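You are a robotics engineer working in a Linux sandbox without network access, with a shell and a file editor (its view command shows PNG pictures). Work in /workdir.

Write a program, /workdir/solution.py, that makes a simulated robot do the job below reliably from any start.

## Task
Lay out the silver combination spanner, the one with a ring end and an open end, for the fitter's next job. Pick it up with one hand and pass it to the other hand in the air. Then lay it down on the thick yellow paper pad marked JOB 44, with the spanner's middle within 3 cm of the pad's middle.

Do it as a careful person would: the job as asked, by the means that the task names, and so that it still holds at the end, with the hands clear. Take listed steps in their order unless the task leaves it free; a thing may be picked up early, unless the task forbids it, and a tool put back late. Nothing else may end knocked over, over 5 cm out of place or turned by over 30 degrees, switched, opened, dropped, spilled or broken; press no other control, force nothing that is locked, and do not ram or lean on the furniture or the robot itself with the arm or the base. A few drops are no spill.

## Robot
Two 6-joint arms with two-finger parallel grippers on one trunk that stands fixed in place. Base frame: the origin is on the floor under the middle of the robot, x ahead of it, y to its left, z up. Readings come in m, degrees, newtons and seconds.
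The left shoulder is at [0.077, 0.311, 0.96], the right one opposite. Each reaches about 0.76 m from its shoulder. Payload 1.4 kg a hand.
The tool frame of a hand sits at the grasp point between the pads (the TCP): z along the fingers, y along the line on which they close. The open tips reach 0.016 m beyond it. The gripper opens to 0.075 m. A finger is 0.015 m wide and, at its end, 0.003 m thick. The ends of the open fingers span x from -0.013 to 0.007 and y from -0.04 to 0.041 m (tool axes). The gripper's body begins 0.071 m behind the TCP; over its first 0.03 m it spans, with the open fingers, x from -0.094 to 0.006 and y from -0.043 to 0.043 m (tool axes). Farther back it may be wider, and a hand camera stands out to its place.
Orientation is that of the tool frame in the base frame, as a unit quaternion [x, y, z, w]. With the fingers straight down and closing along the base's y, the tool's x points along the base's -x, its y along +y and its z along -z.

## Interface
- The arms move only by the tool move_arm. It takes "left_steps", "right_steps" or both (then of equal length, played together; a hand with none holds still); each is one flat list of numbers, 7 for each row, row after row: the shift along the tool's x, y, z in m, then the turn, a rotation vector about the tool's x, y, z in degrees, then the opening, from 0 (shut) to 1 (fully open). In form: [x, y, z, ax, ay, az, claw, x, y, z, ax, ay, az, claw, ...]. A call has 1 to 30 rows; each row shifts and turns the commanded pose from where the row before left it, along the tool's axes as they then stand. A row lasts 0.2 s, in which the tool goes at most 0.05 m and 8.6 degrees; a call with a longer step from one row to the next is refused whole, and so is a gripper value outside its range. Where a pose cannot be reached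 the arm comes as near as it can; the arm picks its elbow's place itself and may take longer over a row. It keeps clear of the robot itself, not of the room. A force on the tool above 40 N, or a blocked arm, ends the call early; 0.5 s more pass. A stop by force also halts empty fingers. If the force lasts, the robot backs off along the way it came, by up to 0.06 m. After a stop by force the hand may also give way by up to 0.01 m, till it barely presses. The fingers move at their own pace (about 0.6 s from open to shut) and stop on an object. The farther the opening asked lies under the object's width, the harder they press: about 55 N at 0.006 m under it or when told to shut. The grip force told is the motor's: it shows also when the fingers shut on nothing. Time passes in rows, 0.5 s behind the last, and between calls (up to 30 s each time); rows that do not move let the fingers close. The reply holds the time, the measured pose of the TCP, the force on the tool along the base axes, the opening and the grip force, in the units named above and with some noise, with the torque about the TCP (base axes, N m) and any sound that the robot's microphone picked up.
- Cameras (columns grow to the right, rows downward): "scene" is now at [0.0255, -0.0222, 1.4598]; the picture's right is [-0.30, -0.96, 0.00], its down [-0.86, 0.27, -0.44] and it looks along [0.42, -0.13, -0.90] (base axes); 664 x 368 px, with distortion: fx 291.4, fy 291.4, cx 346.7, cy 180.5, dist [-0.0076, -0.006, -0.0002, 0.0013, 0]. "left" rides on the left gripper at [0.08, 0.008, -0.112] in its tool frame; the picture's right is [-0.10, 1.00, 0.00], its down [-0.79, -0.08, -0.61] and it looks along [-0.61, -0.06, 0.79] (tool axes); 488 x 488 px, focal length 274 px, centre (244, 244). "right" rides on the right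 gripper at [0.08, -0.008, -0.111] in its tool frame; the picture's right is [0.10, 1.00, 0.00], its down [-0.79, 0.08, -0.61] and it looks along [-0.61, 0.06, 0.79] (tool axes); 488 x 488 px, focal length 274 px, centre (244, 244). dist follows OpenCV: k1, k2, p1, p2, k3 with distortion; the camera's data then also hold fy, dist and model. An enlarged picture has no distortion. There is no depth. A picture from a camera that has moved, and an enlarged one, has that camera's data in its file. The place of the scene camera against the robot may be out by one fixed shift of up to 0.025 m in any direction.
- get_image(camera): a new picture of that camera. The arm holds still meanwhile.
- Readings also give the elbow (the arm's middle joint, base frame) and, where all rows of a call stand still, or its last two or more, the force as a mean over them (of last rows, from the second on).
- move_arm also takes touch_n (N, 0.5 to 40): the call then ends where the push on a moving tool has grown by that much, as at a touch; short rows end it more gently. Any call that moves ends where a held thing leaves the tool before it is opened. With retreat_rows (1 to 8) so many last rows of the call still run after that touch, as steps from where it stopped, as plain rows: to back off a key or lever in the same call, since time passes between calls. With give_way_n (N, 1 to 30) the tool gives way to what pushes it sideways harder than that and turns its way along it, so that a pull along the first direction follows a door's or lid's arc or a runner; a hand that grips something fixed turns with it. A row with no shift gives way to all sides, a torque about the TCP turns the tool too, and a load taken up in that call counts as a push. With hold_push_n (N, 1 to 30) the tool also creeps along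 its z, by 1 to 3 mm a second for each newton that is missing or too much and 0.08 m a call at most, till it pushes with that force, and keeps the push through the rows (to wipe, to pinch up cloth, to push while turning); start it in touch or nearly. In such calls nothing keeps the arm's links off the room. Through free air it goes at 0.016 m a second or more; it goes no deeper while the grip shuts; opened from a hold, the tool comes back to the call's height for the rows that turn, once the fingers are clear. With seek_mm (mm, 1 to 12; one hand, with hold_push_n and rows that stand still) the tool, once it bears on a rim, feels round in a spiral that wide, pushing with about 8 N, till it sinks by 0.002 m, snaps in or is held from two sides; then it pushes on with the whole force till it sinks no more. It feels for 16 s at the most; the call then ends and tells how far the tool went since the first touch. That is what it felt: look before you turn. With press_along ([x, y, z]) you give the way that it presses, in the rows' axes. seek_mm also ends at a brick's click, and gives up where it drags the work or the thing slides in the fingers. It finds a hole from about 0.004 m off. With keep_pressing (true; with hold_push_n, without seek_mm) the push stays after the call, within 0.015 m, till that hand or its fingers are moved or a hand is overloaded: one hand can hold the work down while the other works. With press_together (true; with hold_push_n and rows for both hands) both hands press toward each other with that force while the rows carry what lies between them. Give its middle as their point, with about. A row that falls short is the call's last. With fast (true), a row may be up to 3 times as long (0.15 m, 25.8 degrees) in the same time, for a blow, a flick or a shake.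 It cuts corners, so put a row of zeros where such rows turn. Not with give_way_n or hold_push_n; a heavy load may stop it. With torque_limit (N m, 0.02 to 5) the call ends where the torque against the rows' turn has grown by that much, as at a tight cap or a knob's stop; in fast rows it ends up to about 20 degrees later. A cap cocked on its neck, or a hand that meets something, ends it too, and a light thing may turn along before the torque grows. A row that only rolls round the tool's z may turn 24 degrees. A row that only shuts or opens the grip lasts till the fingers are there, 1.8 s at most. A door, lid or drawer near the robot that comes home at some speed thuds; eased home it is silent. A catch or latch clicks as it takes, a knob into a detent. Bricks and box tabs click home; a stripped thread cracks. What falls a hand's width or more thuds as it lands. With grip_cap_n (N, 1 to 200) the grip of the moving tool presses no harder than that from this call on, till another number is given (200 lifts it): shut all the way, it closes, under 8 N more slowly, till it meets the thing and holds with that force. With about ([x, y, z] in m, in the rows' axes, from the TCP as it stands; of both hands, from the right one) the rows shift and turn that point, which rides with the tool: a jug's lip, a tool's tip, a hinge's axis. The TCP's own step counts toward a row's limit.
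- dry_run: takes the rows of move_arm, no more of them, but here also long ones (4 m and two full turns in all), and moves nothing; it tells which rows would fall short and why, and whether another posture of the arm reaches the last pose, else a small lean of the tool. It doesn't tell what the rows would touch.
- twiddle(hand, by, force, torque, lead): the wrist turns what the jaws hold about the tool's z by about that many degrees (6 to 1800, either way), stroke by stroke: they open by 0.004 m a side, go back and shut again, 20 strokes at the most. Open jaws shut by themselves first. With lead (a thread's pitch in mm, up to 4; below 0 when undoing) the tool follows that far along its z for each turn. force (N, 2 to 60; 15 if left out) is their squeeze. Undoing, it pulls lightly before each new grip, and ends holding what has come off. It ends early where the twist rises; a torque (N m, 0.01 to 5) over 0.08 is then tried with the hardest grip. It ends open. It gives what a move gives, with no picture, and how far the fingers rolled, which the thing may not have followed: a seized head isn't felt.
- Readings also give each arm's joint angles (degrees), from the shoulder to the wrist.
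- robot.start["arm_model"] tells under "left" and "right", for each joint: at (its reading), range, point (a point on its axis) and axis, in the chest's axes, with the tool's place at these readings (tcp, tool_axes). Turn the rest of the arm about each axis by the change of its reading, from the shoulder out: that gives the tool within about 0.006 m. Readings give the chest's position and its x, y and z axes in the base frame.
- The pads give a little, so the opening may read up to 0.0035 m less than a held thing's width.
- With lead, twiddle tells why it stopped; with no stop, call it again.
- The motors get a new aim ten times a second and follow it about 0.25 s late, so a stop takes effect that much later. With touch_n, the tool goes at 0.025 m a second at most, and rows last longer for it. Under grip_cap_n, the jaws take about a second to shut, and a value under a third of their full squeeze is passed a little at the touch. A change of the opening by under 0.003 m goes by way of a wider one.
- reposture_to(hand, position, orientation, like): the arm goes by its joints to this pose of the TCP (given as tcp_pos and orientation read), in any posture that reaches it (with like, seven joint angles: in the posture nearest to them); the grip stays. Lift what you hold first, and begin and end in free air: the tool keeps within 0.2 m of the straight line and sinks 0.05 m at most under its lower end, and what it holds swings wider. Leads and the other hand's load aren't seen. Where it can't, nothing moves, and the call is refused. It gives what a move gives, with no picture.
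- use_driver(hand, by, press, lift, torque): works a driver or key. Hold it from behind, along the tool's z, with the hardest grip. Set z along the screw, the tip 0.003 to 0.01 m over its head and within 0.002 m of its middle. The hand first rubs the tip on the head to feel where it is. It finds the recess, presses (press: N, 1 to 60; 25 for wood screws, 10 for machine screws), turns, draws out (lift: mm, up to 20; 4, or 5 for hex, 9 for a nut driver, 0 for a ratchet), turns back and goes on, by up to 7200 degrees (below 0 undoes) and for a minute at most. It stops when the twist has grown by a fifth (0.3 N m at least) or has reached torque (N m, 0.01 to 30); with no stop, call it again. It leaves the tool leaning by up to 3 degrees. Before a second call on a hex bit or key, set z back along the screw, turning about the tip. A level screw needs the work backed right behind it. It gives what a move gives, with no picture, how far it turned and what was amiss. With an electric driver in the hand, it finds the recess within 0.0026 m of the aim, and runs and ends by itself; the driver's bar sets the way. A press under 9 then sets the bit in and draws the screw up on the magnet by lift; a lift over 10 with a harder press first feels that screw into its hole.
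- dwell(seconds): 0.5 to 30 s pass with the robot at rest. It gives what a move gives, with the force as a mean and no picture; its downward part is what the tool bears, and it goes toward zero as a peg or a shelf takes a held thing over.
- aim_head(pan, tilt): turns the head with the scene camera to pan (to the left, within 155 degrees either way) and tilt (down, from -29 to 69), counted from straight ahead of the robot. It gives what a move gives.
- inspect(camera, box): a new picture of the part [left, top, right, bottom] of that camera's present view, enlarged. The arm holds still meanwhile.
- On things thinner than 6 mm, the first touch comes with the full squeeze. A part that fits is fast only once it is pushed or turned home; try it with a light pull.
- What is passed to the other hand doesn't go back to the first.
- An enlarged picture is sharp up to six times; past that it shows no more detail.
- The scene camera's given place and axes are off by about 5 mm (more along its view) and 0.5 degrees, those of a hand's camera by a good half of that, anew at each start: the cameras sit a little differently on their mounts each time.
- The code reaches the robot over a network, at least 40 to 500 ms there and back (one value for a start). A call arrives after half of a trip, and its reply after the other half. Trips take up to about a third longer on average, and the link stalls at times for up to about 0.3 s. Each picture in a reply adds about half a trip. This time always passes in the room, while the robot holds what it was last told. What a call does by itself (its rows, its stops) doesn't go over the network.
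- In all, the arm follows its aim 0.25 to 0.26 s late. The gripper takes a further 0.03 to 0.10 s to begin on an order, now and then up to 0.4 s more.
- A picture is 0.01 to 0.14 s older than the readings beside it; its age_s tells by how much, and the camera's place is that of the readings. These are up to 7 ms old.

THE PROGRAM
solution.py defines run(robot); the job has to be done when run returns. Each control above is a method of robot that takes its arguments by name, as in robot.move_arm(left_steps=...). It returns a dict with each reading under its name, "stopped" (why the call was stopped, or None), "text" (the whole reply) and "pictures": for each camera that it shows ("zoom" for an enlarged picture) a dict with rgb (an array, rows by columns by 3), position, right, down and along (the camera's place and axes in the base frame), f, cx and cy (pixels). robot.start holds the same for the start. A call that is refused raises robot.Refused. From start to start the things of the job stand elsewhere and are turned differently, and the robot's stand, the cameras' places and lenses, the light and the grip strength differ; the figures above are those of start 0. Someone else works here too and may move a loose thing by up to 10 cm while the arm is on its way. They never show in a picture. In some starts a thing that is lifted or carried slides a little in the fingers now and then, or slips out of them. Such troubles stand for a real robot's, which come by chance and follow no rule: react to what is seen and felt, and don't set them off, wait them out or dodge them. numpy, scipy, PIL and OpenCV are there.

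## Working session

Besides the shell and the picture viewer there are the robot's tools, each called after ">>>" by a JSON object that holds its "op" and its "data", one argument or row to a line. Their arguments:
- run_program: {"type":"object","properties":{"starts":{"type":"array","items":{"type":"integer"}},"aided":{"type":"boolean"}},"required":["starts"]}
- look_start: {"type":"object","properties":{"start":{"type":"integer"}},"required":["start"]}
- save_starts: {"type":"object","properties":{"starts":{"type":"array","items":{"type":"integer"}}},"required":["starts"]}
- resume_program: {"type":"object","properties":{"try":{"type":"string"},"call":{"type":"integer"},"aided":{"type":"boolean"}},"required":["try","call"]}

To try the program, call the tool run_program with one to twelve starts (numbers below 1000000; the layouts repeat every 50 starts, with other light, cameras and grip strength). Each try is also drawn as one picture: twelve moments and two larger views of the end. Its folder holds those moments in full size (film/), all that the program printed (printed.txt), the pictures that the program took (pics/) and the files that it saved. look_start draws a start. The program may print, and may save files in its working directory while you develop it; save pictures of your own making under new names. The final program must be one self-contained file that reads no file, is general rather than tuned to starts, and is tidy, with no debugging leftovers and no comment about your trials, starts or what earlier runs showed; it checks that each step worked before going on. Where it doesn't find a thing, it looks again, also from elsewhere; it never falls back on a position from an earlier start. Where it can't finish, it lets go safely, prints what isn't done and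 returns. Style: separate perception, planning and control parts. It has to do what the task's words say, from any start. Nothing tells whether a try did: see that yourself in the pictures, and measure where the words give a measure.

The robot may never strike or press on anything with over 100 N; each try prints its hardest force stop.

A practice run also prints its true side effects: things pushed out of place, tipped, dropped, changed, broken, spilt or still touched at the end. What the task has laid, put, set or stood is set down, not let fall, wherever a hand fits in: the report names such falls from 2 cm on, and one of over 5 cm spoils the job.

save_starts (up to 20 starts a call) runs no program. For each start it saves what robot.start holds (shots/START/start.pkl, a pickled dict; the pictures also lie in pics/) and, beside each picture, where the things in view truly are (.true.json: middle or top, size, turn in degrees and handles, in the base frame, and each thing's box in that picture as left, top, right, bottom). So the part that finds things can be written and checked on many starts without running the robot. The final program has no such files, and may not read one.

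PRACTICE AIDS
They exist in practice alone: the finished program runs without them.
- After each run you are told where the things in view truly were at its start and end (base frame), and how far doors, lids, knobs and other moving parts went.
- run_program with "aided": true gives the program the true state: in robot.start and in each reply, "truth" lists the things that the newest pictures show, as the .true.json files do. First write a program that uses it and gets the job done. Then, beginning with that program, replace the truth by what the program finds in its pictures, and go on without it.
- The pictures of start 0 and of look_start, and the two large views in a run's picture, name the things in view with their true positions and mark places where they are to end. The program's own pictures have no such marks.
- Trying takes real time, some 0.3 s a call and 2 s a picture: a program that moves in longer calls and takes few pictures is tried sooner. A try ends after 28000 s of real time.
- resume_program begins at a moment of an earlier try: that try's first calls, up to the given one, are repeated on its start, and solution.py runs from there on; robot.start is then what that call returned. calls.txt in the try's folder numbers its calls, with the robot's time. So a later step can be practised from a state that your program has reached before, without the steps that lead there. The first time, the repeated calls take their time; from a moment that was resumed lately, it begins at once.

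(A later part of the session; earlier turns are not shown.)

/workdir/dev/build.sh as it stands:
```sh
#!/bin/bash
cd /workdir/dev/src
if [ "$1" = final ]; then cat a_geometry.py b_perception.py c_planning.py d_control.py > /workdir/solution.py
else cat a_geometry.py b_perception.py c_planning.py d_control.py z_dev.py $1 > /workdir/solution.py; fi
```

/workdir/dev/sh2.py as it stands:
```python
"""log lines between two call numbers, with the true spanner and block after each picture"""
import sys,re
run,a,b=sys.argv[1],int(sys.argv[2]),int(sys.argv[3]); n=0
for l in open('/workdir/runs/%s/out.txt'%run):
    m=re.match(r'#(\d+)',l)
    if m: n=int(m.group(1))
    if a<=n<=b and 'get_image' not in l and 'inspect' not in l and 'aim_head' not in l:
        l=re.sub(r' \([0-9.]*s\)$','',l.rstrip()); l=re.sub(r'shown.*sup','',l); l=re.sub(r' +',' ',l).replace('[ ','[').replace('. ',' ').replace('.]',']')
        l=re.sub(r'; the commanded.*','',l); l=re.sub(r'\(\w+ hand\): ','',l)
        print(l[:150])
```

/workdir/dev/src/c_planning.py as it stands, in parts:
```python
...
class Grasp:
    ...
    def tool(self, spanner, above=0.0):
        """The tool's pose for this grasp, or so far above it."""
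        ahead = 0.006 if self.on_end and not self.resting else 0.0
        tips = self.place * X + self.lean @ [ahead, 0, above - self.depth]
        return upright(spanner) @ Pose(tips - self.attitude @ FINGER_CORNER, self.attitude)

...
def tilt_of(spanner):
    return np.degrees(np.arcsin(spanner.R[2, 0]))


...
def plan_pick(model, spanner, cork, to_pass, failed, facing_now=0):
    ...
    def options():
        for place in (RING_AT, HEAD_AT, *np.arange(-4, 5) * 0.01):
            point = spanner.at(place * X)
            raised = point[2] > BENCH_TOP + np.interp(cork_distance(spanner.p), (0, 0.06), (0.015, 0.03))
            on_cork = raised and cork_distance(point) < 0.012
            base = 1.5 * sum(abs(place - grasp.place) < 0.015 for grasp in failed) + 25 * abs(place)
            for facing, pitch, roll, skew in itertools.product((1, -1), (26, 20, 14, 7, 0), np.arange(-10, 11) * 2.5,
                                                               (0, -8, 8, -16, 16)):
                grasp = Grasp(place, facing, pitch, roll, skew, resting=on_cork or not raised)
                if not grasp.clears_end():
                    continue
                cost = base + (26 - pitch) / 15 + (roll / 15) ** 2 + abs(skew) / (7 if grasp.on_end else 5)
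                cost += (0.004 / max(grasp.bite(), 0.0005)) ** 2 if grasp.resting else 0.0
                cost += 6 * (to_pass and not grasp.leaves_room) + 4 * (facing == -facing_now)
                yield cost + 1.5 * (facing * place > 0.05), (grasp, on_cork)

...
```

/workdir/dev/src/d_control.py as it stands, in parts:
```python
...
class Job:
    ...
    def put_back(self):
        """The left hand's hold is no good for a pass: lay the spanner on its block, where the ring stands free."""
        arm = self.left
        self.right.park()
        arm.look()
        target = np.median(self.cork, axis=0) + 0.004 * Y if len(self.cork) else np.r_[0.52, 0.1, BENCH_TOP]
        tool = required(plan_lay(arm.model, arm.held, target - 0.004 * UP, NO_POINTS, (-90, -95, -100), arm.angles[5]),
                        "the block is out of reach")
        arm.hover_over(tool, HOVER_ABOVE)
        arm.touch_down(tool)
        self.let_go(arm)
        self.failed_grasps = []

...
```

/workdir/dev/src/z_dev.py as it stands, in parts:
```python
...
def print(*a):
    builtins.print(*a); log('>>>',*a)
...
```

```bash
cd /workdir; python3 dev/sh2.py 017_start19 5 60
```

```text
 find_spanner [0.64 0.111 0.814] y-88.8 t-2.2 up1.00 whole1 h0.81 r0.94 s0.79 | true [0.63 0.1 0.792] y-90 t2
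 find_cork 489 [0.658 0.116 0.79 ]
 plan_pick place -0.077 f1 p26 r15.0 sk8 rest0
#6 t22.1 left rows19 [0.612 0.134 0.893] w0.0750 F [-7 0 -0] [7 52 0 60 46 70 107]
 find_spanner [0.627 0.092 0.794] y-91.3 t-1.8 up1.00 whole1 h0.76 r0.87 s1.00 | true [0.63 0.1 0.792] y-90 t2
 find_cork 409 [0.627 0.092 0.79 ] | true [0.63 0.1 0.775] y-90 t0
 plan_pick place -0.077 f1 p26 r7.5 sk8 rest0
#8 t27.1 left rows6 [0.623 0.166 0.833] w0.0411 F [-10 0 0] [3 69 0 39 60 66 100]
 track_spanner [0.63 0.098 0.794] y-91.1 t-0.0 up1.00 | true [0.63 0.1 0.792] y-90 t2
#10 t29.0 left rows3 [0.629 0.171 0.819] w0.0411 F [-1 1 1] [2 72 0 37 59 66 100]
#11 t30.4 left rows4 [0.632 0.171 0.806] w0.0411 F [-7 -1 2] [2 75 0 35 59 64 100]
#12 t31.6 left rows3 [0.635 0.171 0.806] w0.0411 F [-4 -0 6] [2 77 0 31 60 64 99]
#13 t32.8 left rows2 [0.634 0.17 0.806] w0.0411 F [11 1 4] [2 76 0 32 60 64 99]
#14 t33.8 left rows2 [0.634 0.171 0.806] w0.0411 F [4 0 5] [2 75 0 34 58 64 100]
#15 t36.2 left rows7 [0.63 0.177 0.789] w0.0177 F [6 -0 2] [2 76 0 35 58 67 100]
#16 t38.0 left rows6 [0.615 0.18 0.822] w0.0177 F [2 -0 -3] [2 70 0 39 63 68 100]
#17 t39.2 left rows3 [0.613 0.18 0.833] w0.0177 F [1 0 -2] [2 69 0 38 65 68 100]
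 track_spanner [0.621 0.099 0.836] y-84.0 t-0.2 up1.00 | true [0.62 0.099 0.834] y-83 t3
 plan_lay [0.623 0.096 0.807] y-90.0 t-0.0 up0.98 tcp [0.623 0.178 0.803]
#19 t41.3 left rows3 [0.621 0.18 0.841] w0.0177 F [10 -0 -2] [2 69 0 37 63 68 94]
#20 t42.5 left rows3 [0.622 0.179 0.829] w0.0177 F [4 0 -0] [2 68 0 40 59 68 94]
#21 t43.5 left rows2 [0.624 0.178 0.826] w0.0177 F [-6 -0 -0] [2 68 0 42 57 67 93]
#22 t44.9 left rows4 [0.627 0.179 0.813] w0.0177 F [1 0 -0] [2 69 0 44 53 67 93]
#23 t45.9 left rows2 [0.626 0.179 0.805] w0.0177 F [1 0 1] [2 70 0 44 52 67 93]
#24 t46.9 left rows2 [0.626 0.179 0.8 ] w0.0177 F [-1 -0 2] [2 70 0 45 51 67 93]
#25 t47.9 left rows2 [0.626 0.179 0.793] w0.0177 F [1 -0 1] [2 70 0 45 50 67 93]
#26 t48.9 left rows2 [0.627 0.178 0.792] w0.0177 F [1 -1 1] [2 71 0 45 50 67 93]
#27 t49.8 left rows2 [0.628 0.177 0.79 ] w0.0177 F [-5 -1 2] [2 71 0 45 49 66 93]
#28 t51.5 left rows2 [0.628 0.176 0.786] w0.0297 F [-6 -1 1] [2 72 0 44 49 66 93]
#29 t54.0 left rows9 [0.619 0.176 0.852] w0.0297 F [2 1 -2] [2 67 0 39 62 66 93]
#30 t55.2 left rows3 [0.619 0.177 0.867] w0.0297 F [0 -1 -2] [2 66 0 37 64 66 93]
#31 t59.4 left rows18 [0.273 0.468 0.976] w0.0747 F [-0 -2 -2] [-33 8 0 97 75 90 -33]
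 find_pad [0.713 -0.184 0.783] y-89.8 t0.6 up1.00 whole1 f1.00 l1.00 r1.00 t1.00 | true [0.696 -0.196 0.764] y-90 t0
 find_spanner [0.635 0.106 0.815] y-86.9 t-2.1 up1.00 whole1 h0.80 r0.94 s0.79 | true [0.626 0.095 0.792] y-88 t2
 find_cork 477 [0.662 0.112 0.79 ]
 plan_pick place -0.077 f1 p26 r10.0 sk0 rest0
#34 t81.6 left rows19 [0.611 0.131 0.894] w0.0747 F [-7 1 0] [7 59 0 45 59 67 100]
 find_spanner [0.623 0.088 0.795] y-89.4 t-1.4 up1.00 whole1 h0.76 r0.90 s1.00 | true [0.626 0.095 0.792] y-88 t2
 find_cork 424 [0.631 0.092 0.79 ] | true [0.634 0.097 0.775] y-93 t0
 plan_pick place -0.077 f1 p26 r10.0 sk0 rest0
#36 t87.0 left rows6 [0.618 0.161 0.838] w0.0413 F [-1 -1 1] [3 69 0 39 60 65 94]
 track_spanner [0.626 0.093 0.795] y-88.8 t-0.0 up1.00 | true [0.626 0.095 0.792] y-88 t2
#38 t89.2 left rows3 [0.622 0.163 0.824] w0.0413 F [-2 -0 2] [3 70 0 39 58 65 94]
#39 t90.8 left rows5 [0.622 0.169 0.794] w0.0413 F [-8 -1 1] [2 74 0 37 57 65 94]
#40 t91.8 left rows2 [0.624 0.169 0.798] w0.0413 F [-7 0 1] [2 74 0 36 58 64 94]
#41 t94.6 left rows7 [0.624 0.168 0.798] w0.0183 F [6 0 0] [2 75 0 36 58 64 94]
#42 t96.4 left rows6 [0.613 0.171 0.826] w0.0183 F [1 -1 -2] [2 72 0 36 64 64 93]
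#43 t97.6 left rows3 [0.61 0.171 0.844] w0.0183 F [8 -1 -2] [2 68 0 39 63 64 93]
 plan_take place 0.010 f-1 p26 r0.0 sk0 rest0
 plan_offer [0.55 -0.04 0.84] y-90.0 t0.0 up1.00
#44 t100.6 left rows12 [0.554 0.045 0.835] w0.0000 F [-10 1 -0] [16 63 0 50 59 65 108] stopped in row 12 the held thing left the tool
>>> Setback: the left arm's move ended early: stopped in row 12 the held thing left the tool
#45 t102.2 left rows2 [0.554 0.045 0.835] w0.0150 F [-0 0 0] [16 63 0 50 59 65 108]
#46 t103.6 left rows4 [0.553 0.045 0.855] w0.0150 F [1 -1 -2] [16 63 0 45 65 65 108]
#47 t108.2 left rows20 [0.274 0.468 0.975] w0.0748 F [2 1 1] [-33 8 0 98 74 90 -33]
 find_pad [0.713 -0.184 0.783] y-89.8 t0.6 up1.00 whole1 f1.00 l1.00 r1.00 t1.00 | true [0.696 -0.196 0.764] y-90 t0
 find_spanner [0.592 0.041 0.788] y-84.8 t-5.5 up1.00 whole1 h0.78 r0.89 s0.75 | true [0.584 0.03 0.764] y-88 t1
 find_cork 488 [0.666 0.112 0.79 ]
 plan_pick place -0.077 f1 p26 r2.5 sk0 rest1
#50 t126.7 left rows20 [0.588 0.066 0.878] w0.0748 F [-7 1 0] [14 64 0 38 66 67 110]
 find_spanner [0.581 0.022 0.77 ] y-88.9 t-3.6 up1.00 whole1 h0.86 r0.83 s1.00 | true [0.584 0.03 0.764] y-88 t1
 find_cork 343 [0.633 0.082 0.79 ] | true [0.639 0.096 0.775] y-98 t0
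 plan_pick place -0.077 f1 p20 r12.5 sk0 rest1
#52 t132.4 left rows7 [0.57 0.098 0.797] w0.0419 F [6 -1 -1] [12 56 0 71 36 73 104]
 track_spanner None | true [0.527 0.1 0.764] y-87 t1
>>> Setback: the spanner is not under the hand.
#54 t135.5 left rows7 [0.57 0.1 0.855] w0.0419 F [-1 -1 -2] [12 51 0 67 46 73 104]
#55 t139.7 left rows18 [0.272 0.467 0.975] w0.0750 F [4 1 1] [-34 7 0 98 75 89 -33]
 find_pad [0.713 -0.184 0.783] y-89.8 t0.6 up1.00 whole1 f1.00 l1.00 r1.00 t1.00 | true [0.696 -0.196 0.764] y-90 t0
 find_spanner [0.537 0.111 0.784] y-84.7 t-5.3 up1.00 whole1 h0.75 r0.89 s0.78 | true [0.527 0.1 0.764] y-87 t1
 find_cork 492 [0.666 0.112 0.79 ]
 plan_pick place -0.077 f1 p26 r0.0 sk0 rest1
#58 t160.7 left rows18 [0.535 0.14 0.872] w0.0750 F [-4 1 0] [6 47 0 71 56 65 102]
 find_spanner [0.525 0.093 0.769] y-88.4 t-2.9 up1.00 whole1 h0.87 r0.69 s1.00 | true [0.527 0.1 0.764] y-87 t1
 find_cork 468 [0.641 0.093 0.79 ] | true [0.639 0.096 0.775] y-98 t0
 plan_pick place -0.077 f1 p26 r0.0 sk0 rest1
#60 t166.4 left rows7 [0.527 0.173 0.811] w0.0420 F [-0 0 2] [2 53 0 76 49 64 94]
```

```bash
cd /workdir; python3 - <<'E'
import json,glob
t=json.load(open('shots/0/pics/000_scene.true.json')) if glob.glob('shots/0/pics/000_scene.true.json') else None
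print(glob.glob('shots/0/*'),glob.glob('shots/0/pics/*'))
for x in (t['things'] if isinstance(t,dict) else t): print({k:v for k,v in x.items() if k!='box'})
E
for r in runs/01[2-7]_*; do echo -n "$(basename $r) "; grep -m2 plan_pick $r/out.txt | tail -1 | cut -c14-60 | tr '\n' ' '; grep -m1 track_spanner $r/out.txt | cut -c18-42 | tr '\n' ' ' ; grep -m1 -B1 -E 'left rows[6-9] .* w0\.0[0-2]' $r/out.txt | sed -E 's/.*rows[0-9]+ (\[[^]]*\]) w[0-9.]+ F (\[[^]]*\]).*/\1 \2/' | tr '\n' ' '; echo; done
```

```text
['shots/0/start.pkl', 'shots/0/pics'] ['shots/0/pics/000_scene.png', 'shots/0/pics/000_left.json', 'shots/0/pics/000_left.png', 'shots/0/pics/000_scene.json', 'shots/0/pics/000_scene.true.json', 'shots/0/pics/000_right.true.json', 'shots/0/pics/000_right.png', 'shots/0/pics/000_left.true.json', 'shots/0/pics/000_right.json']
{'name': 'spanner', 'centre': [0.63, 0.1, 0.792], 'size': [0.174, 0.03, 0.009], 'yaw': -90.0, 'tilt': 2, 'foot_top_z': [0.787, 0.797], 'handles': [[0.629, 0.099, 0.792]]}
{'name': 'job card pad', 'centre': [0.518, -0.143, 0.764], 'size': [0.127, 0.076, 0.008], 'yaw': 175.0, 'tilt': 0, 'foot_top_z': [0.76, 0.768]}
{'name': 'sponge', 'centre': [0.55, 0.72, 0.776], 'corners': [[0.589, 0.682, 0.763], [0.57, 0.77, 0.763], [0.512, 0.758, 0.763], [0.53, 0.67, 0.789]], 'top_z': 0.792}
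{'name': 'nut driver', 'centre': [0.6, 0.283, 0.775], 'size': [0.229, 0.034, 0.03], 'yaw': -90.0, 'tilt': 0, 'foot_top_z': [0.76, 0.79], 'handles': [[0.6, 0.351, 0.775]]}
012_start10  place -0.077 f1 p26 r12.5 rest0 (0.1s)  [0.627 0.102 0.792] y-90 [0.626 0.179 0.796] [-5. -1.  1.] [0.627 0.179 0.796] [-9. -0.  1.] 
012_start11  place -0.077 f1 p26 r2.5 rest0 (0.1s)  [0.577 0.096 0.794] y-92 [0.581 0.172 0.798] [ 3. -0.  1.] [0.579 0.172 0.794] [-8.  0.  1.] 
012_start12  place -0.077 f1 p26 r0.0 rest0 (0.1s)  [0.588 0.052 0.783] y-88 [0.587 0.128 0.785] [-3. -0. -0.] [0.587 0.128 0.786] [ 3. -1. -1.] 
012_start13  place -0.077 f1 p26 r2.5 rest0 (0.1s)  [0.577 0.148 0.792] y-92 [0.579 0.224 0.796] [-1. -0.  2.] [0.578 0.225 0.791] [-1.  0.  1.] 
012_start4  place -0.077 f1 p26 r0.0 rest0 (0.1s)  [0.578 0.101 0.795] y-89 [0.578 0.177 0.797] [ 6.  0. -0.] [0.577 0.176 0.793] [ 2. -0. -0.] 
012_start7  place -0.077 f1 p26 r2.5 rest0 (0.1s)  [0.581 0.052 0.799] y-90 [0.582 0.127 0.802] [-0. -1.  2.] [0.58  0.126 0.799] [-0.  0.  2.] 
012_start8  place -0.077 f1 p26 r0.0 rest0 (0.1s)  [0.527 0.101 0.787] y-93 [0.531 0.176 0.791] [-4. -1. -0.] [0.531 0.176 0.791] [-4. -0. -0.] 
012_start9  place -0.077 f1 p26 r2.5 rest0 (0.1s)  [0.584 0.15  0.798] y-90 [0.585 0.226 0.801] [-8. -1.  2.] [0.585 0.226 0.798] [ 0. -1. -0.] 
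013_start14  place -0.077 f1 p26 r0.0 rest0 (0.1s)  [0.584 0.102 0.786] y-90 [0.585 0.176 0.789] [-4. -0.  2.] [0.586 0.176 0.788] [-1. -0.  1.] 
013_start15  place -0.077 f1 p26 r0.0 rest0 (0.1s)  [0.584 0.15  0.796] y-88 [0.58  0.225 0.798] [ 1.  0. -2.] [0.584 0.225 0.803] [ 8.  1. -1.] 
013_start16  place -0.077 f1 p26 r2.5 rest0 (0.1s)  [0.578 0.155 0.789] y-90 [0.579 0.229 0.794] [-5. -2.  2.] [0.579 0.228 0.79 ] [ 6. -0.  2.] 
013_start17  place -0.077 f1 p26 r10.0 rest0 (0.0s)  [0.636 0.101 0.8  ] y-86 [0.631 0.176 0.804] [-9.  1.  0.] [0.631 0.175 0.805] [-10.  -1.   1.] 
013_start18  place -0.077 f1 p26 r5.0 rest0 (0.1s)  [0.586 0.045 0.807] y-91 [0.589 0.121 0.811] [-2. -0.  1.] [0.589 0.121 0.808] [-1.  0.  0.] 
013_start19  place -0.077 f1 p26 r12.5 rest0 (0.1s)  [0.63  0.098 0.794] y-90 [0.63  0.172 0.798] [-7. -1.  1.] [0.632 0.172 0.798] [-6.  1.  1.] 
013_start20  place -0.077 f1 p26 r0.0 rest0 (0.1s)  [0.582 0.048 0.797] y-89 [0.582 0.123 0.802] [-1.  0.  2.] [0.582 0.123 0.799] [-6.  1.  0.] 
013_start21  place -0.077 f1 p26 r2.5 rest0 (0.1s)  [0.579 0.1   0.796] y-91 [0.581 0.176 0.8  ] [-5. -1.  1.] [0.582 0.176 0.799] [-5. -0.  1.] 
014_start22  place -0.077 f1 p26 r0.0 rest0 (0.1s)  [0.526 0.148 0.789] y-92 [0.529 0.223 0.792] [ 0. -0.  2.] [0.528 0.223 0.79 ] [-2.  0.  1.] 
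014_start23  place -0.077 f1 p26 r0.0 rest0 (0.1s)  [0.581 0.101 0.793] y-88 [0.58  0.176 0.799] [-4. -1.  1.] [0.581 0.176 0.795] [ 2. -0. -0.] 
014_start24  place -0.077 f1 p26 r12.5 rest0 (0.1s)  [0.645 0.105 0.799] y-85 [0.639 0.179 0.802] [-3. -1.  1.] [0.636 0.179 0.798] [ 3. -1.  0.] 
014_start25  place -0.077 f1 p26 r12.5 rest0 (0.0s)  [0.633 0.099 0.804] y-88 [0.632 0.174 0.807] [-12.  -1.  -0.] [0.631 0.173 0.805] [ 4. -0.  2.] 
014_start26  place -0.077 f1 p26 r2.5 rest0 (0.1s)  [0.579 0.145 0.793] y-90 [0.579 0.221 0.797] [-2. -2.  1.] [0.581 0.221 0.797] [-0.  0.  1.] 
014_start27  place -0.077 f1 p26 r10.0 rest0 (0.0s)  [0.636 0.152 0.8  ] y-85 [0.628 0.227 0.803] [-8. -1.  0.] [0.63  0.227 0.805] [3. 1. 2.] 
014_start28  place -0.077 f1 p26 r12.5 rest0 (0.1s)  [0.628 0.148 0.783] y-89 [0.629 0.222 0.795] [-7. -2.  1.] [0.631 0.223 0.792] [-1. -0.  0.] 
014_start29  place -0.077 f1 p26 r2.5 rest0 (0.1s)  [0.577 0.05  0.8  ] y-91 [0.578 0.125 0.802] [-6.  0.  1.] [0.581 0.125 0.802] [-4. -0.  0.] 
015_start26  place -0.077 f1 p26 r2.5 sk0 rest0 (0.1s)  [0.578 0.145 0.792] y-90 [0.579 0.221 0.795] [-6. -2.  1.] [0.579 0.221 0.792] [-3. -2.  1.] 
015_start29  place -0.077 f1 p26 r2.5 sk0 rest0 (0.2s)  [0.577 0.05  0.8  ] y-91 [0.581 0.125 0.804] [-4. -0.  2.] [0.58  0.125 0.806] [-5. -0.  1.] 
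016_start1  place -0.077 f1 p26 r2.5 sk0 rest0 (0.2s)  [0.577 0.098 0.794] y-91 [0.579 0.173 0.797] [-6. -0.  1.] [0.579 0.173 0.797] [-2. -0.  0.] 
016_start2  place -0.077 f1 p26 r-7.5 sk0 rest0 (0.2s)  [0.53  0.1   0.798] y-90 [0.531 0.177 0.801] [ 0. -1.  2.] [0.529 0.176 0.798] [-5. -1.  1.] 
016_start3  place -0.077 f1 p26 r7.5 sk0 rest0 (0.2s)  [0.636 0.099 0.785] y-86 [0.63  0.173 0.789] [ 0. -1.  0.] [0.629 0.173 0.783] [ 1. -0. -0.] 
016_start4  place -0.077 f1 p26 r0.0 sk0 rest0 (0.1s)  [0.579 0.101 0.795] y-89 [0.578 0.177 0.796] [-2. -0.  1.] [0.578 0.176 0.795] [ 5. -0.  1.] 
016_start5  place -0.077 f1 p26 r2.5 sk0 rest0 (0.2s)  [0.578 0.148 0.79 ] y-92 [0.582 0.224 0.793] [-3. -0.  0.] [0.581 0.224 0.791] [-7. -1.  1.] 
016_start7  place -0.077 f1 p26 r2.5 sk0 rest0 (0.1s)  [0.581 0.052 0.799] y-90 [0.581 0.126 0.802] [ 0. -1.  2.] [0.581 0.126 0.798] [-5.  1.  2.] 
017_start1  place -0.077 f1 p26 r2.5 sk0 rest0 (0.2s)  [0.578 0.099 0.791] y-91 [0.579 0.174 0.795] [-5. -0. -0.] [0.578 0.174 0.793] [-2. -1.  0.] 
017_start10  place -0.077 f1 p26 r7.5 sk8 rest0 (0.4s)  [0.627 0.102 0.792] y-91 [0.629 0.178 0.796] [-8. -0.  1.] [0.628 0.178 0.79 ] [0. 0. 1.] 
017_start18  place -0.077 f1 p26 r5.0 sk0 rest0 (0.4s)  [0.586 0.046 0.806] y-91 [0.589 0.121 0.808] [ 4. -0.  0.] [0.587 0.121 0.805] [ 3. -0.  0.] 
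017_start19  place -0.077 f1 p26 r7.5 sk8 rest0 (0.4s)  [0.63  0.098 0.794] y-91 [0.634 0.171 0.806] [4. 0. 5.] [0.63  0.177 0.789] [ 6. -0.  2.] 
017_start28  place -0.077 f1 p20 r12.5 sk0 rest0 (0.3s)  [0.629 0.149 0.784] y-91 [0.631 0.224 0.789] [-7. -0.  1.] [0.63  0.224 0.785] [1. 0. 0.] 
017_start4  place -0.077 f1 p26 r0.0 sk0 rest0 (0.3s)  [0.579 0.101 0.795] y-89 [0.579 0.177 0.8  ] [-6. -0.  1.] [0.577 0.177 0.795] [-9. -0.  1.] 
```

```bash
cd /workdir; python3 - <<'E'
import re
p='dev/src/c_planning.py'; s=open(p).read()
s=s.replace("""        ahead = 0.006 if self.on_end and not self.resting else 0.0
        tips = self.place * X + self.lean @ [ahead, 0, above - self.depth]
""","""        tips = self.place * X + self.lean @ [0.004 * self.on_end, 0, above - self.depth]
""")
s=s.replace("""            base = 1.5 * sum(abs(place - grasp.place) < 0.015 for grasp in failed) + 25 * abs(place)
""","""            base = 1.5 * sum(abs(place - grasp.place) < 0.015 for grasp in failed) + 25 * abs(place)
            base += on_cork * (11 if abs(tilt_of(spanner)) > 7 else 3)
""")
s=s.replace("abs(skew) / (7 if grasp.on_end else 5)","abs(skew) / 5")
open(p,'w').write(s)
p='dev/src/d_control.py'; s=open(p).read()
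s=s.replace("np.median(self.cork, axis=0) + 0.004 * Y","np.median(self.cork, axis=0) + 0.012 * Y")
open(p,'w').write(s)
E
cat dev/t5.py | head -50; cat dev/t16.py
```

```text
import pickle,time
exec(''.join(open('/workdir/dev/src/'+f).read() for f in ('a_geometry.py','b_perception.py','c_planning.py','d_control.py')))
np.set_printoptions(precision=3,suppress=True,linewidth=200)
st=pickle.load(open('/workdir/shots/0/start.pkl','rb'))
L,R=ArmModel(st,'left'),ArmModel(st,'right')
def G(g): return g and 'place %.3f f%d p%d r%.1f sk%d rest%d'%(g.place,g.facing,g.pitch,g.roll,g.skew,g.resting)
def block(x,y): return np.array([[x+a,y+b,0.79] for a in np.arange(-.03,.031,.004) for b in np.arange(-.054,.055,.004)])
def depths(x): return np.linspace(min(x,.55),min(x-.07,.52),4)
if __name__=='__main__':
  for x in (.53,.58,.63):
    for y in (.05,.1,.15):
        t0=time.time(); sp=Pose([x,y,.792],turn(UP,-90)); cork=block(x,y)
        g=plan_pick(L,sp,cork,True,[]); t=g.tool(sp); lk=plan_look(L,sp,g,LOOK_ABOVE)
        held=g.settled(t.inverse()@sp); of=plan_offer(L,R,held,depths(x),cork); s2=of@held; tk=plan_take(s2,of)
        print(x,y,G(g),L.inverse(t).round(),'look',L.inverse(lk).round(),'%.1fs'%(time.time()-t0))
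        print('      offer',s2.p,round(bearing(s2.R[:,0])),s2.R[2,1].round(2),L.inverse(of).round(),'take',G(tk),R.inverse(tk.tool(s2)).round(),((tk.tool(s2).at(HAND_CAMERA)-of.at(HAND_CAMERA))@s2.R[:,0]).round(3))
  held=tk.tool(s2).inverse()@s2
  for p in ([.42,-.29],[.42,0],[.55,-.15],[.7,-.29],[.7,0],[.671,-.022],[.74,-.05],[.74,0],[.78,-.2],[.65,.08],[.4,-.38]):
    t0=time.time(); t=plan_lay(R,held,np.array([*p,.764]),np.zeros((0,3)),np.arange(0,360,5),108)
    if t is None: print(p,None); continue
    s=t@held; print(p,s.p,round(bearing(s.R[:,0])),np.degrees(np.arcsin(s.R[2,1])).round(),R.inverse(t).round(),plan_rise(R,t,.05).p-t.p,t.at(BODY_CORNERS)[:,2].min().round(3),'%.1fs'%(time.time()-t0))
exec(open('/workdir/dev/t5.py').read().split("if __name__")[0])
def S(g): return '      ----      ' if not g else '%s%+d p%2d r%+3.0f s%+3d'%({RING_AT:'R ',HEAD_AT:'H '}.get(g.place,'%+d'%round(g.place*100)),g.facing,g.pitch,g.roll,g.skew)
print('LEFT, block .58 .1'); cork=block(.58,.1); tm=0
for yaw in (-70,-90,-110):
  for x in (.48,.52,.56,.60,.65):
    o=[]
    for y in (-.14,-.08,-.02,.04,.1):
        sp=Pose([x,y,.764],turn(UP,yaw))
        if distance_from(sp,cork)<0.008: o.append(' '*17); continue
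        t0=time.time(); g=plan_pick(L,sp,cork,True,[]); tm=max(tm,time.time()-t0); o.append(S(g)+('' if not g or plan_look(L,sp,g,LOOK_ABOVE) else '!'))
    print(yaw,x,' | '.join(o))
print(tm,'RIGHT')
for yaw in (-70,-95,-120):
  for x in (.42,.55,.60,.65,.70):
    o=[]
    for y in (-.3,-.2,-.1,0):
        sp=Pose([x,y,.768],turn(UP,yaw)); g=plan_pick(R,sp,cork[:0],False,[]); o.append(S(g)+('' if not g or plan_look(R,sp,g,LOOK_ABOVE) else '!'))
    print(yaw,x,' | '.join(o))
```

```bash
cd /workdir; python3 dev/t5.py 2>&1 | cut -c1-170 | head -18; python3 dev/t16.py; python3 dev/mkdrop.py 1::0.05 4::0.8 10::1 18::1 19::0.6 28::1 && dev/build.sh x_drop.py
```

```text
0.53 0.05 place -0.077 f1 p26 r0.0 sk0 rest0 [ 7. 56. 72. 48. 64. 98.] look [ 14.  51.  60.  63.  65. 105.] 0.2s
      offer [ 0.483 -0.14   0.84 ] -100 0.0 [ 29.  65.  45.  61.  66. 111.] take place 0.010 f-1 p26 r0.0 sk0 rest0 [  5.  36.  98.  39.  65. 107.] 0.046
0.53 0.1 place -0.077 f1 p26 r0.0 sk0 rest0 [ 1. 56. 72. 51. 64. 91.] look [ 8. 49. 63. 64. 64. 99.] 0.2s
      offer [ 0.483 -0.14   0.84 ] -100 0.0 [ 29.  65.  45.  61.  66. 111.] take place 0.010 f-1 p26 r0.0 sk0 rest0 [  5.  36.  98.  39.  65. 107.] 0.046
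0.53 0.15 place -0.077 f1 p26 r0.0 sk0 rest0 [-5. 58. 70. 55. 64. 85.] look [ 2. 49. 63. 67. 64. 92.] 0.2s
      offer [ 0.53 -0.06  0.84] -90 0.0 [ 20.  57.  60.  54.  66. 112.] take place 0.010 f-1 p26 r0.0 sk0 rest0 [ 14.  53.  66.  54.  65. 105.] 0.046
0.58 0.05 place -0.077 f1 p26 r0.0 sk0 rest0 [ 7. 72. 42. 63. 64. 97.] look [ 13.  59.  45.  65.  66. 104.] 0.2s
      offer [ 0.51 -0.04  0.84] -90 0.0 [ 18.  51.  72.  49.  65. 110.] take place 0.010 f-1 p26 r0.0 sk0 rest0 [ 17.  49.  73.  49.  65. 108.] 0.046
0.58 0.1 place -0.077 f1 p26 r0.0 sk0 rest0 [ 1. 72. 42. 66. 64. 91.] look [ 7. 62. 38. 74. 65. 98.] 0.2s
      offer [ 0.51 -0.06  0.84] -90 0.0 [ 21.  52.  69.  49.  66. 113.] take place 0.010 f-1 p26 r0.0 sk0 rest0 [ 14.  49.  75.  50.  65. 106.] 0.046
0.58 0.15 place -0.077 f1 p26 r2.5 sk0 rest0 [-4. 70. 46. 64. 64. 85.] look [ 2. 62. 38. 76. 64. 92.] 0.2s
      offer [ 0.55 -0.06  0.84] -90 0.0 [ 19.  64.  47.  60.  66. 111.] take place 0.010 f-1 p26 r0.0 sk0 rest0 [ 13.  59.  55.  59.  65. 104.] 0.046
0.63 0.05 place -0.077 f1 p26 r12.5 sk0 rest0 [ 6. 75. 37. 53. 66. 97.] look [ 13.  58.  49.  53.  68. 103.] 0.2s
      offer [ 0.55 -0.06  0.84] -90 0.0 [ 19.  64.  47.  60.  66. 111.] take place 0.010 f-1 p26 r0.0 sk0 rest0 [ 13.  59.  55.  59.  65. 104.] 0.046
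0.63 0.1 place -0.077 f1 p26 r12.5 sk0 rest0 [ 1. 75. 37. 55. 64. 91.] look [ 7. 61. 42. 61. 66. 98.] 0.2s
      offer [ 0.55 -0.06  0.84] -90 0.0 [ 19.  64.  47.  60.  66. 111.] take place 0.010 f-1 p26 r0.0 sk0 rest0 [ 13.  59.  55.  59.  65. 104.] 0.046
0.63 0.15 place -0.077 f1 p20 r12.5 sk0 rest0 [-3. 74. 37. 58. 69. 87.] look [ 5. 60. 42. 64. 71. 95.] 0.2s
      offer [ 0.55 -0.04  0.84] -90 0.0 [ 19.  64.  44.  66.  71. 110.] take place 0.020 f-1 p26 r0.0 sk0 rest0 [ 14.  60.  54.  59.  65. 106.] 0.04
LEFT, block .58 .1
-70 0.48 R -1 p 0 r+15 s-16 | R -1 p 0 r +5 s +0 | R +1 p26 r +0 s-16 | R +1 p20 r +0 s-16 | R +1 p20 r +0 s -8
-70 0.52 R -1 p 0 r+22 s-16 | R -1 p 0 r+18 s +0! | R +1 p20 r -2 s-16 | R +1 p20 r +0 s-16 | R +1 p20 r +0 s -8
-70 0.56       ----       | R -1 p 0 r+20 s-16 | -4-1 p 0 r+18 s-16 |                   |                  
-70 0.6       ----       |       ----       |                   |                   |                  
-70 0.65       ----       | R +1 p26 r+12 s-16 | R +1 p20 r+10 s-16 | -2+1 p20 r+15 s-16 | R +1 p26 r +2 s -8
-90 0.48 R +1 p20 r -2 s -8 | R +1 p20 r +0 s -8 | R +1 p20 r +0 s +0 | R +1 p20 r +0 s +0 | R +1 p20 r +0 s +0
-90 0.52 R +1 p20 r +2 s -8 | R +1 p20 r+15 s -8 | +0+1 p14 r +0 s -8 | R +1 p20 r+12 s +8 | R +1 p20 r +0 s +0
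-90 0.56 R +1 p20 r+12 s -8 | -3+1 p20 r+10 s -8 |                   |                   |                  
-90 0.6 R +1 p14 r+22 s -8 | R +1 p 7 r+15 s +0 |                   |                   |                  
-90 0.65       ----       | R +1 p26 r+22 s +0 | R +1 p20 r+20 s +0 | R +1 p20 r+18 s +0 | R +1 p20 r+12 s +8
-110 0.48 R +1 p20 r +8 s +0 | R +1 p20 r +8 s +0 | R +1 p20 r+10 s+16 | R +1 p20 r +8 s+16 | R +1 p20 r +0 s +0
-110 0.52 R +1 p20 r+15 s +0 | R +1 p 7 r+10 s +0 |                   |                   | R +1 p26 r +0 s +8
-110 0.56 R +1 p20 r+18 s+16 | -3+1 p20 r+10 s+16 |                   |                   |                  
-110 0.6       ----       | R +1 p 7 r+22 s+16 | +1+1 p14 r+15 s+16 |                   |                  
-110 0.65       ----       |       ----       |       ----       | R -1 p14 r+22 s-16 | R -1 p 7 r+20 s-16
2.27496337890625 RIGHT
-70 0.42 +0+1 p20 r +0 s +0 | +0+1 p20 r +0 s +0 | +0+1 p20 r +0 s +0 | +0-1 p20 r +0 s +0
-70 0.55 +0+1 p20 r +0 s +0 | +0+1 p20 r +0 s +0 | +0-1 p20 r +5 s +0 | +0-1 p20 r +5 s -8
-70 0.6 +0+1 p20 r +0 s +0 | +0+1 p20 r +5 s +0 | R -1 p14 r+12 s +0 | -1-1 p20 r+12 s-16
-70 0.65 R +1 p20 r +8 s +0 | R +1 p14 r+18 s +0 | R -1 p20 r+18 s-16 | +0-1 p20 r+25 s-16
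-70 0.7 R +1 p20 r+15 s +8 | R +1 p20 r+20 s+16 |       ----       |       ----      
-95 0.42 +0+1 p20 r +0 s +0 | +0+1 p20 r +0 s +0 | +0+1 p20 r +0 s +0 | +0+1 p 7 r +2 s +0
-95 0.55 +0+1 p20 r +0 s +0 | +0-1 p20 r +0 s +0 | +0-1 p20 r +0 s +0 | +0-1 p26 r +0 s +8
-95 0.6 +0-1 p20 r +5 s +0 | +0-1 p20 r +2 s +0 | +0-1 p20 r +2 s +0 | +4-1 p26 r +2 s +0
-95 0.65 +0-1 p20 r +8 s-16 | +0-1 p20 r+10 s -8 | +3-1 p26 r +8 s -8 | +4-1 p26 r+15 s +0
-95 0.7 R -1 p20 r+20 s-16 | -4-1 p26 r+18 s-16 | H -1 p14 r+25 s +0 | H -1 p20 r+25 s -8
-120 0.42 +0+1 p20 r +0 s +0 | +0+1 p20 r +0 s +0 | +0+1 p14 r +0 s +0 | +0+1 p 0 r +0 s +0
-120 0.55 +0-1 p20 r +0 s +0 | +0+1 p 0 r +2 s +0 | +4+1 p 0 r +5 s +0 | H +1 p 0 r +5 s+16
-120 0.6 +0-1 p26 r +0 s +0 | +1-1 p26 r +0 s +8 | +4-1 p26 r +0 s+16 | H +1 p 0 r+25 s +8
-120 0.65 +0-1 p26 r +2 s +0 | +3-1 p26 r +0 s +8 | +4-1 p26 r +2 s+16 |       ----      
-120 0.7 H -1 p26 r +5 s -8 | +4-1 p26 r+10 s +8 | +4-1 p26 r+15 s+16 |       ----      
```

>>> {"op": "run_program", "data": {
  "starts": [1,4,10,18,19,28],
  "aided": true
}}

```text
start 1: the program ran to its end; ended at 206 s after 98 calls; force stops 0; side effects: none; picture: runs/018_start1/film.png
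truly, at the start (base frame, m): spanner middle [0.58, 0.1, 0.792], turned -90.0 degrees; job card pad middle [0.64, -0.232, 0.764], turned -108.0 degrees; sponge middle [0.5, 0.72, 0.776]; nut driver middle [0.55, 0.283, 0.775], turned -90.0 degrees; sanding block middle [0.58, 0.1, 0.775], turned -90.0 degrees; wire brush middle [0.645, 0.8, 0.78], turned -88.0 degrees
truly, at the end (base frame, m): spanner middle [0.643, -0.227, 0.77], turned -109.0 degrees; job card pad middle [0.637, -0.229, 0.764], turned -108.0 degrees; sponge middle [0.5, 0.72, 0.776]; nut driver middle [0.55, 0.283, 0.775], turned -90.0 degrees
truly, parts that move: gauge slider slides from 0 (shut) to 98 (open) mm: 0 at the start, 0 to 0 on the way, 0 at the end; bend key slides from 0 (shut) to 5 (open) mm: -0 at the start, -0 to -0 on the way, -0 at the end; parts scale tare button slides from 0 (shut) to 2 (open) mm: -0 at the start, -0 to -0 on the way, -0 at the end
scenario {'l': '', 'r': '0.05'}
Setback: the left arm's move ended early: stopped in row 3 (left hand): the held thing left the tool; the commanded pose is now the measured one.
Setback: rehearsed drop.
Setback: the right arm's move ended early: stopped in row 9 (right hand): the held thing left the tool; the commanded pose is now the measured one.
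The spanner's middle lies 0.5 cm from the pad's.
Done: the spanner was passed from the left hand to the right and lies on the pad.

start 4: the program ran to its end; ended at 143 s after 54 calls; force stops 0; side effects: none; picture: runs/018_start4/film.png
truly, at the start (base frame, m): spanner middle [0.58, 0.1, 0.792], turned -90.0 degrees; job card pad middle [0.671, -0.022, 0.764], turned 90.0 degrees; sanding block middle [0.58, 0.1, 0.775], turned -90.0 degrees; nut driver middle [0.55, 0.445, 0.775], turned -90.0 degrees
truly, at the end (base frame, m): spanner middle [0.641, -0.031, 0.764], turned -86.0 degrees; job card pad middle [0.687, -0.015, 0.764], turned 93.0 degrees; sanding block middle [0.58, 0.1, 0.775], turned -90.0 degrees; angle bracket middle [0.768, 0.12, 0.787], turned -87.0 degrees; height gauge middle [0.857, -0.183, 0.858], turned -90.0 degrees; gauge slider middle [0.907, -0.154, 0.92], slid to 0.0 (shut 0.0, open 0.098); angle bracket middle [0.898, 0.12, 0.787], turned -94.0 degrees; nut driver middle [0.55, 0.445, 0.775], turned -90.0 degrees; channel bracket middle [0.77, 0.26, 0.775], turned -93.0 degrees; sponge middle [0.5, 0.72, 0.776]; aluminium blank middle [1.069, -0.141, 0.783], turned -90.0 degrees; steel blank middle [1.068, 0.033, 0.783], turned -90.0 degrees; angle bracket middle [0.898, 0.26, 0.787], turned -88.0 degrees; parts scale middle [0.83, -0.45, 0.769], turned -90.0 degrees
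truly, parts that move: gauge slider slides from 0 (shut) to 98 (open) mm: 0 at the start, 0 to 0 on the way, 0 at the end
scenario {'l': '', 'r': '0.8'}
Setback: rehearsed drop.
Setback: the right fingers did not shut on the spanner.
   if job.work():
       ~~~~~~~~^^
  File "solution.py", line 984, in work
    elif self.check_or_pick():
         ~~~~~~~~~~~~~~~~~~^^
  File "solution.py", line 1009, in check_or_pick
    self.pick(arm, steadied(Pose([*spanner.p[:2], self.height_of(spanner)], spanner.R), 90))
    ~~~~~~~~~^^^^^^^^^^^^^^^^^^^^^^^^^^^^^^^^^^^^^^^^^^^^^^^^^^^^^^^^^^^^^^^^^^^^^^^^^^^^^^^
  File "solution.py", line 1045, in pick
    (arm.touch_down if grasp.resting else arm.settle_at)(aim)
    ~~~~~~~~~~~~~~~~~~~~~~~~~~~~~~~~~~~~~~~~~~~~~~~~~~~~^^^^^
  File "solution.py", line 873, in touch_down
    self.swing_to(pose.shifted((TOUCH_FROM + 0.008) * UP), 0.012)
    ~~~~~~~~~~~~~^^^^^^^^^^^^^^^^^^^^^^^^^^^^^^^^^^^^^^^^^^^^^^^^
  File "solution.py", line 851, in swing_to
    self.follow(joint_path(self.model, self.command, self.angles if angles is None else angles, pose, stride),
                ~~~~~~~~~~^^^^^^^^^^^^^^^^^^^^^^^^^^^^^^^^^^^^^^^^^^^^^^^^^^^^^^^^^^^^^^^^^^^^^^^^^^^^^^^^^^^
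  File "solution.py", line 741, in joint_path
    pose = model.forward(first + (last - first) * share)
                                  ~~~~~^~~~~~~
TypeError: unsupported operand type(s) for -: 'NoneType' and 'float'

start 10: the program ran to its end; ended at 156 s after 64 calls; force stops 0; side effects: none; picture: runs/018_start10/film.png
truly, at the start (base frame, m): spanner middle [0.63, 0.1, 0.792], turned -90.0 degrees; job card pad middle [0.683, -0.104, 0.764], turned -4.0 degrees; nut driver middle [0.6, 0.45, 0.775], turned -90.0 degrees; sponge middle [0.55, 0.72, 0.776]; sanding block middle [0.63, 0.1, 0.775], turned -90.0 degrees
truly, at the end (base frame, m): spanner middle [0.67, -0.099, 0.77], turned -75.0 degrees; job card pad middle [0.683, -0.104, 0.764], turned -4.0 degrees; nut driver middle [0.6, 0.45, 0.775], turned -90.0 degrees; sponge middle [0.55, 0.72, 0.776]
truly, parts that move: gauge slider slides from 0 (shut) to 98 (open) mm: 0 at the start, 0 to 0 on the way, 0 at the end
scenario {'l': '', 'r': '1'}
Setback: rehearsed drop.
The spanner's middle lies 1.5 cm from the pad's.
Done: the spanner was passed from the left hand to the right and lies on the pad.

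start 18: the program ran to its end; ended at 180 s after 74 calls; force stops 0; side effects: none; picture: runs/018_start18/film.png
truly, at the start (base frame, m): spanner middle [0.58, 0.05, 0.792], turned -90.0 degrees; job card pad middle [0.669, -0.084, 0.764], turned 161.0 degrees; sanding block middle [0.58, 0.05, 0.775], turned -90.0 degrees; nut driver middle [0.622, 0.33, 0.775], turned -90.0 degrees
truly, at the end (base frame, m): spanner middle [0.674, -0.074, 0.77], turned -98.0 degrees; job card pad middle [0.67, -0.076, 0.764], turned 163.0 degrees; sponge middle [0.5, 0.67, 0.776]; nut driver middle [0.622, 0.33, 0.775], turned -90.0 degrees
truly, parts that move: gauge slider slides from 0 (shut) to 98 (open) mm: 0 at the start, 0 to 0 on the way, 0 at the end; other half of the number five blank turns from 0 (shut) to 90 (open) degrees: -0 at the start, -0 to -0 on the way, -0 at the end; other half of the number four blank turns from 0 (shut) to 90 (open) degrees: -0 at the start, -0 to -0 on the way, -0 at the end
scenario {'l': '', 'r': '1'}
Setback: rehearsed drop.
Setback: the right arm's move ended early: stopped in row 6 (right hand): the held thing left the tool; the commanded pose is now the measured one.
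The spanner's middle lies 0.2 cm from the pad's.
Done: the spanner was passed from the left hand to the right and lies on the pad.

start 19: the program ran to its end; ended at 269 s after 122 calls; force stops 0; side effects: none; picture: runs/018_start19/film.png
truly, at the start (base frame, m): spanner middle [0.63, 0.1, 0.792], turned -90.0 degrees; job card pad middle [0.696, -0.196, 0.764], turned -90.0 degrees; nut driver middle [0.6, 0.412, 0.775], turned -90.0 degrees; sponge middle [0.55, 0.72, 0.776]
truly, at the end (base frame, m): spanner middle [0.702, -0.196, 0.772], turned -108.0 degrees; job card pad middle [0.687, -0.195, 0.764], turned -87.0 degrees; nut driver middle [0.6, 0.412, 0.775], turned -90.0 degrees; sponge middle [0.55, 0.72, 0.776]
truly, parts that move: gauge slider slides from 0 (shut) to 98 (open) mm: 0 at the start, 0 to 0 on the way, 0 at the end; parts scale tare button slides from 0 (shut) to 2 (open) mm: -0 at the start, -0 to -0 on the way, -0 at the end; other half of the number five blank turns from 0 (shut) to 90 (open) degrees: -0 at the start, -0 to -0 on the way, -0 at the end
scenario {'l': '', 'r': '0.6'}
Setback: the left hand leaves no room for the right.
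Setback: no place to pass the spanner.
Setback: the left arm's move ended early: stopped in row 7 (left hand): the held thing left the tool; the commanded pose is now the measured one.
Setback: rehearsed drop.
Setback: the right arm's move ended early: stopped in row 10 (right hand): the held thing left the tool; the commanded pose is now the measured one.
The spanner's middle lies 1.5 cm from the pad's.
Done: the spanner was passed from the left hand to the right and lies on the pad.

start 28: the program ran to its end; ended at 255 s after 109 calls; force stops 0; side effects: none; picture: runs/018_start28/film.png
truly, at the start (base frame, m): spanner middle [0.63, 0.15, 0.792], turned -90.0 degrees; job card pad middle [0.656, -0.051, 0.764], turned -23.0 degrees; sponge middle [0.55, 0.77, 0.776]; nut driver middle [0.69, 0.43, 0.775], turned -90.0 degrees
truly, at the end (base frame, m): spanner middle [0.665, -0.041, 0.77], turned -98.0 degrees; job card pad middle [0.664, -0.046, 0.764], turned -23.0 degrees
truly, parts that move: gauge slider slides from 0 (shut) to 98 (open) mm: 0 at the start, 0 to 0 on the way, 0 at the end
scenario {'l': '', 'r': '1'}
Setback: rehearsed drop.
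Setback: the right fingers did not shut on the spanner.
Setback: the right fingers did not shut on the spanner.
Setback: the right fingers did not shut on the spanner.
The spanner's middle lies 0.5 cm from the pad's.
Done: the spanner was passed from the left hand to the right and lies on the pad.
```

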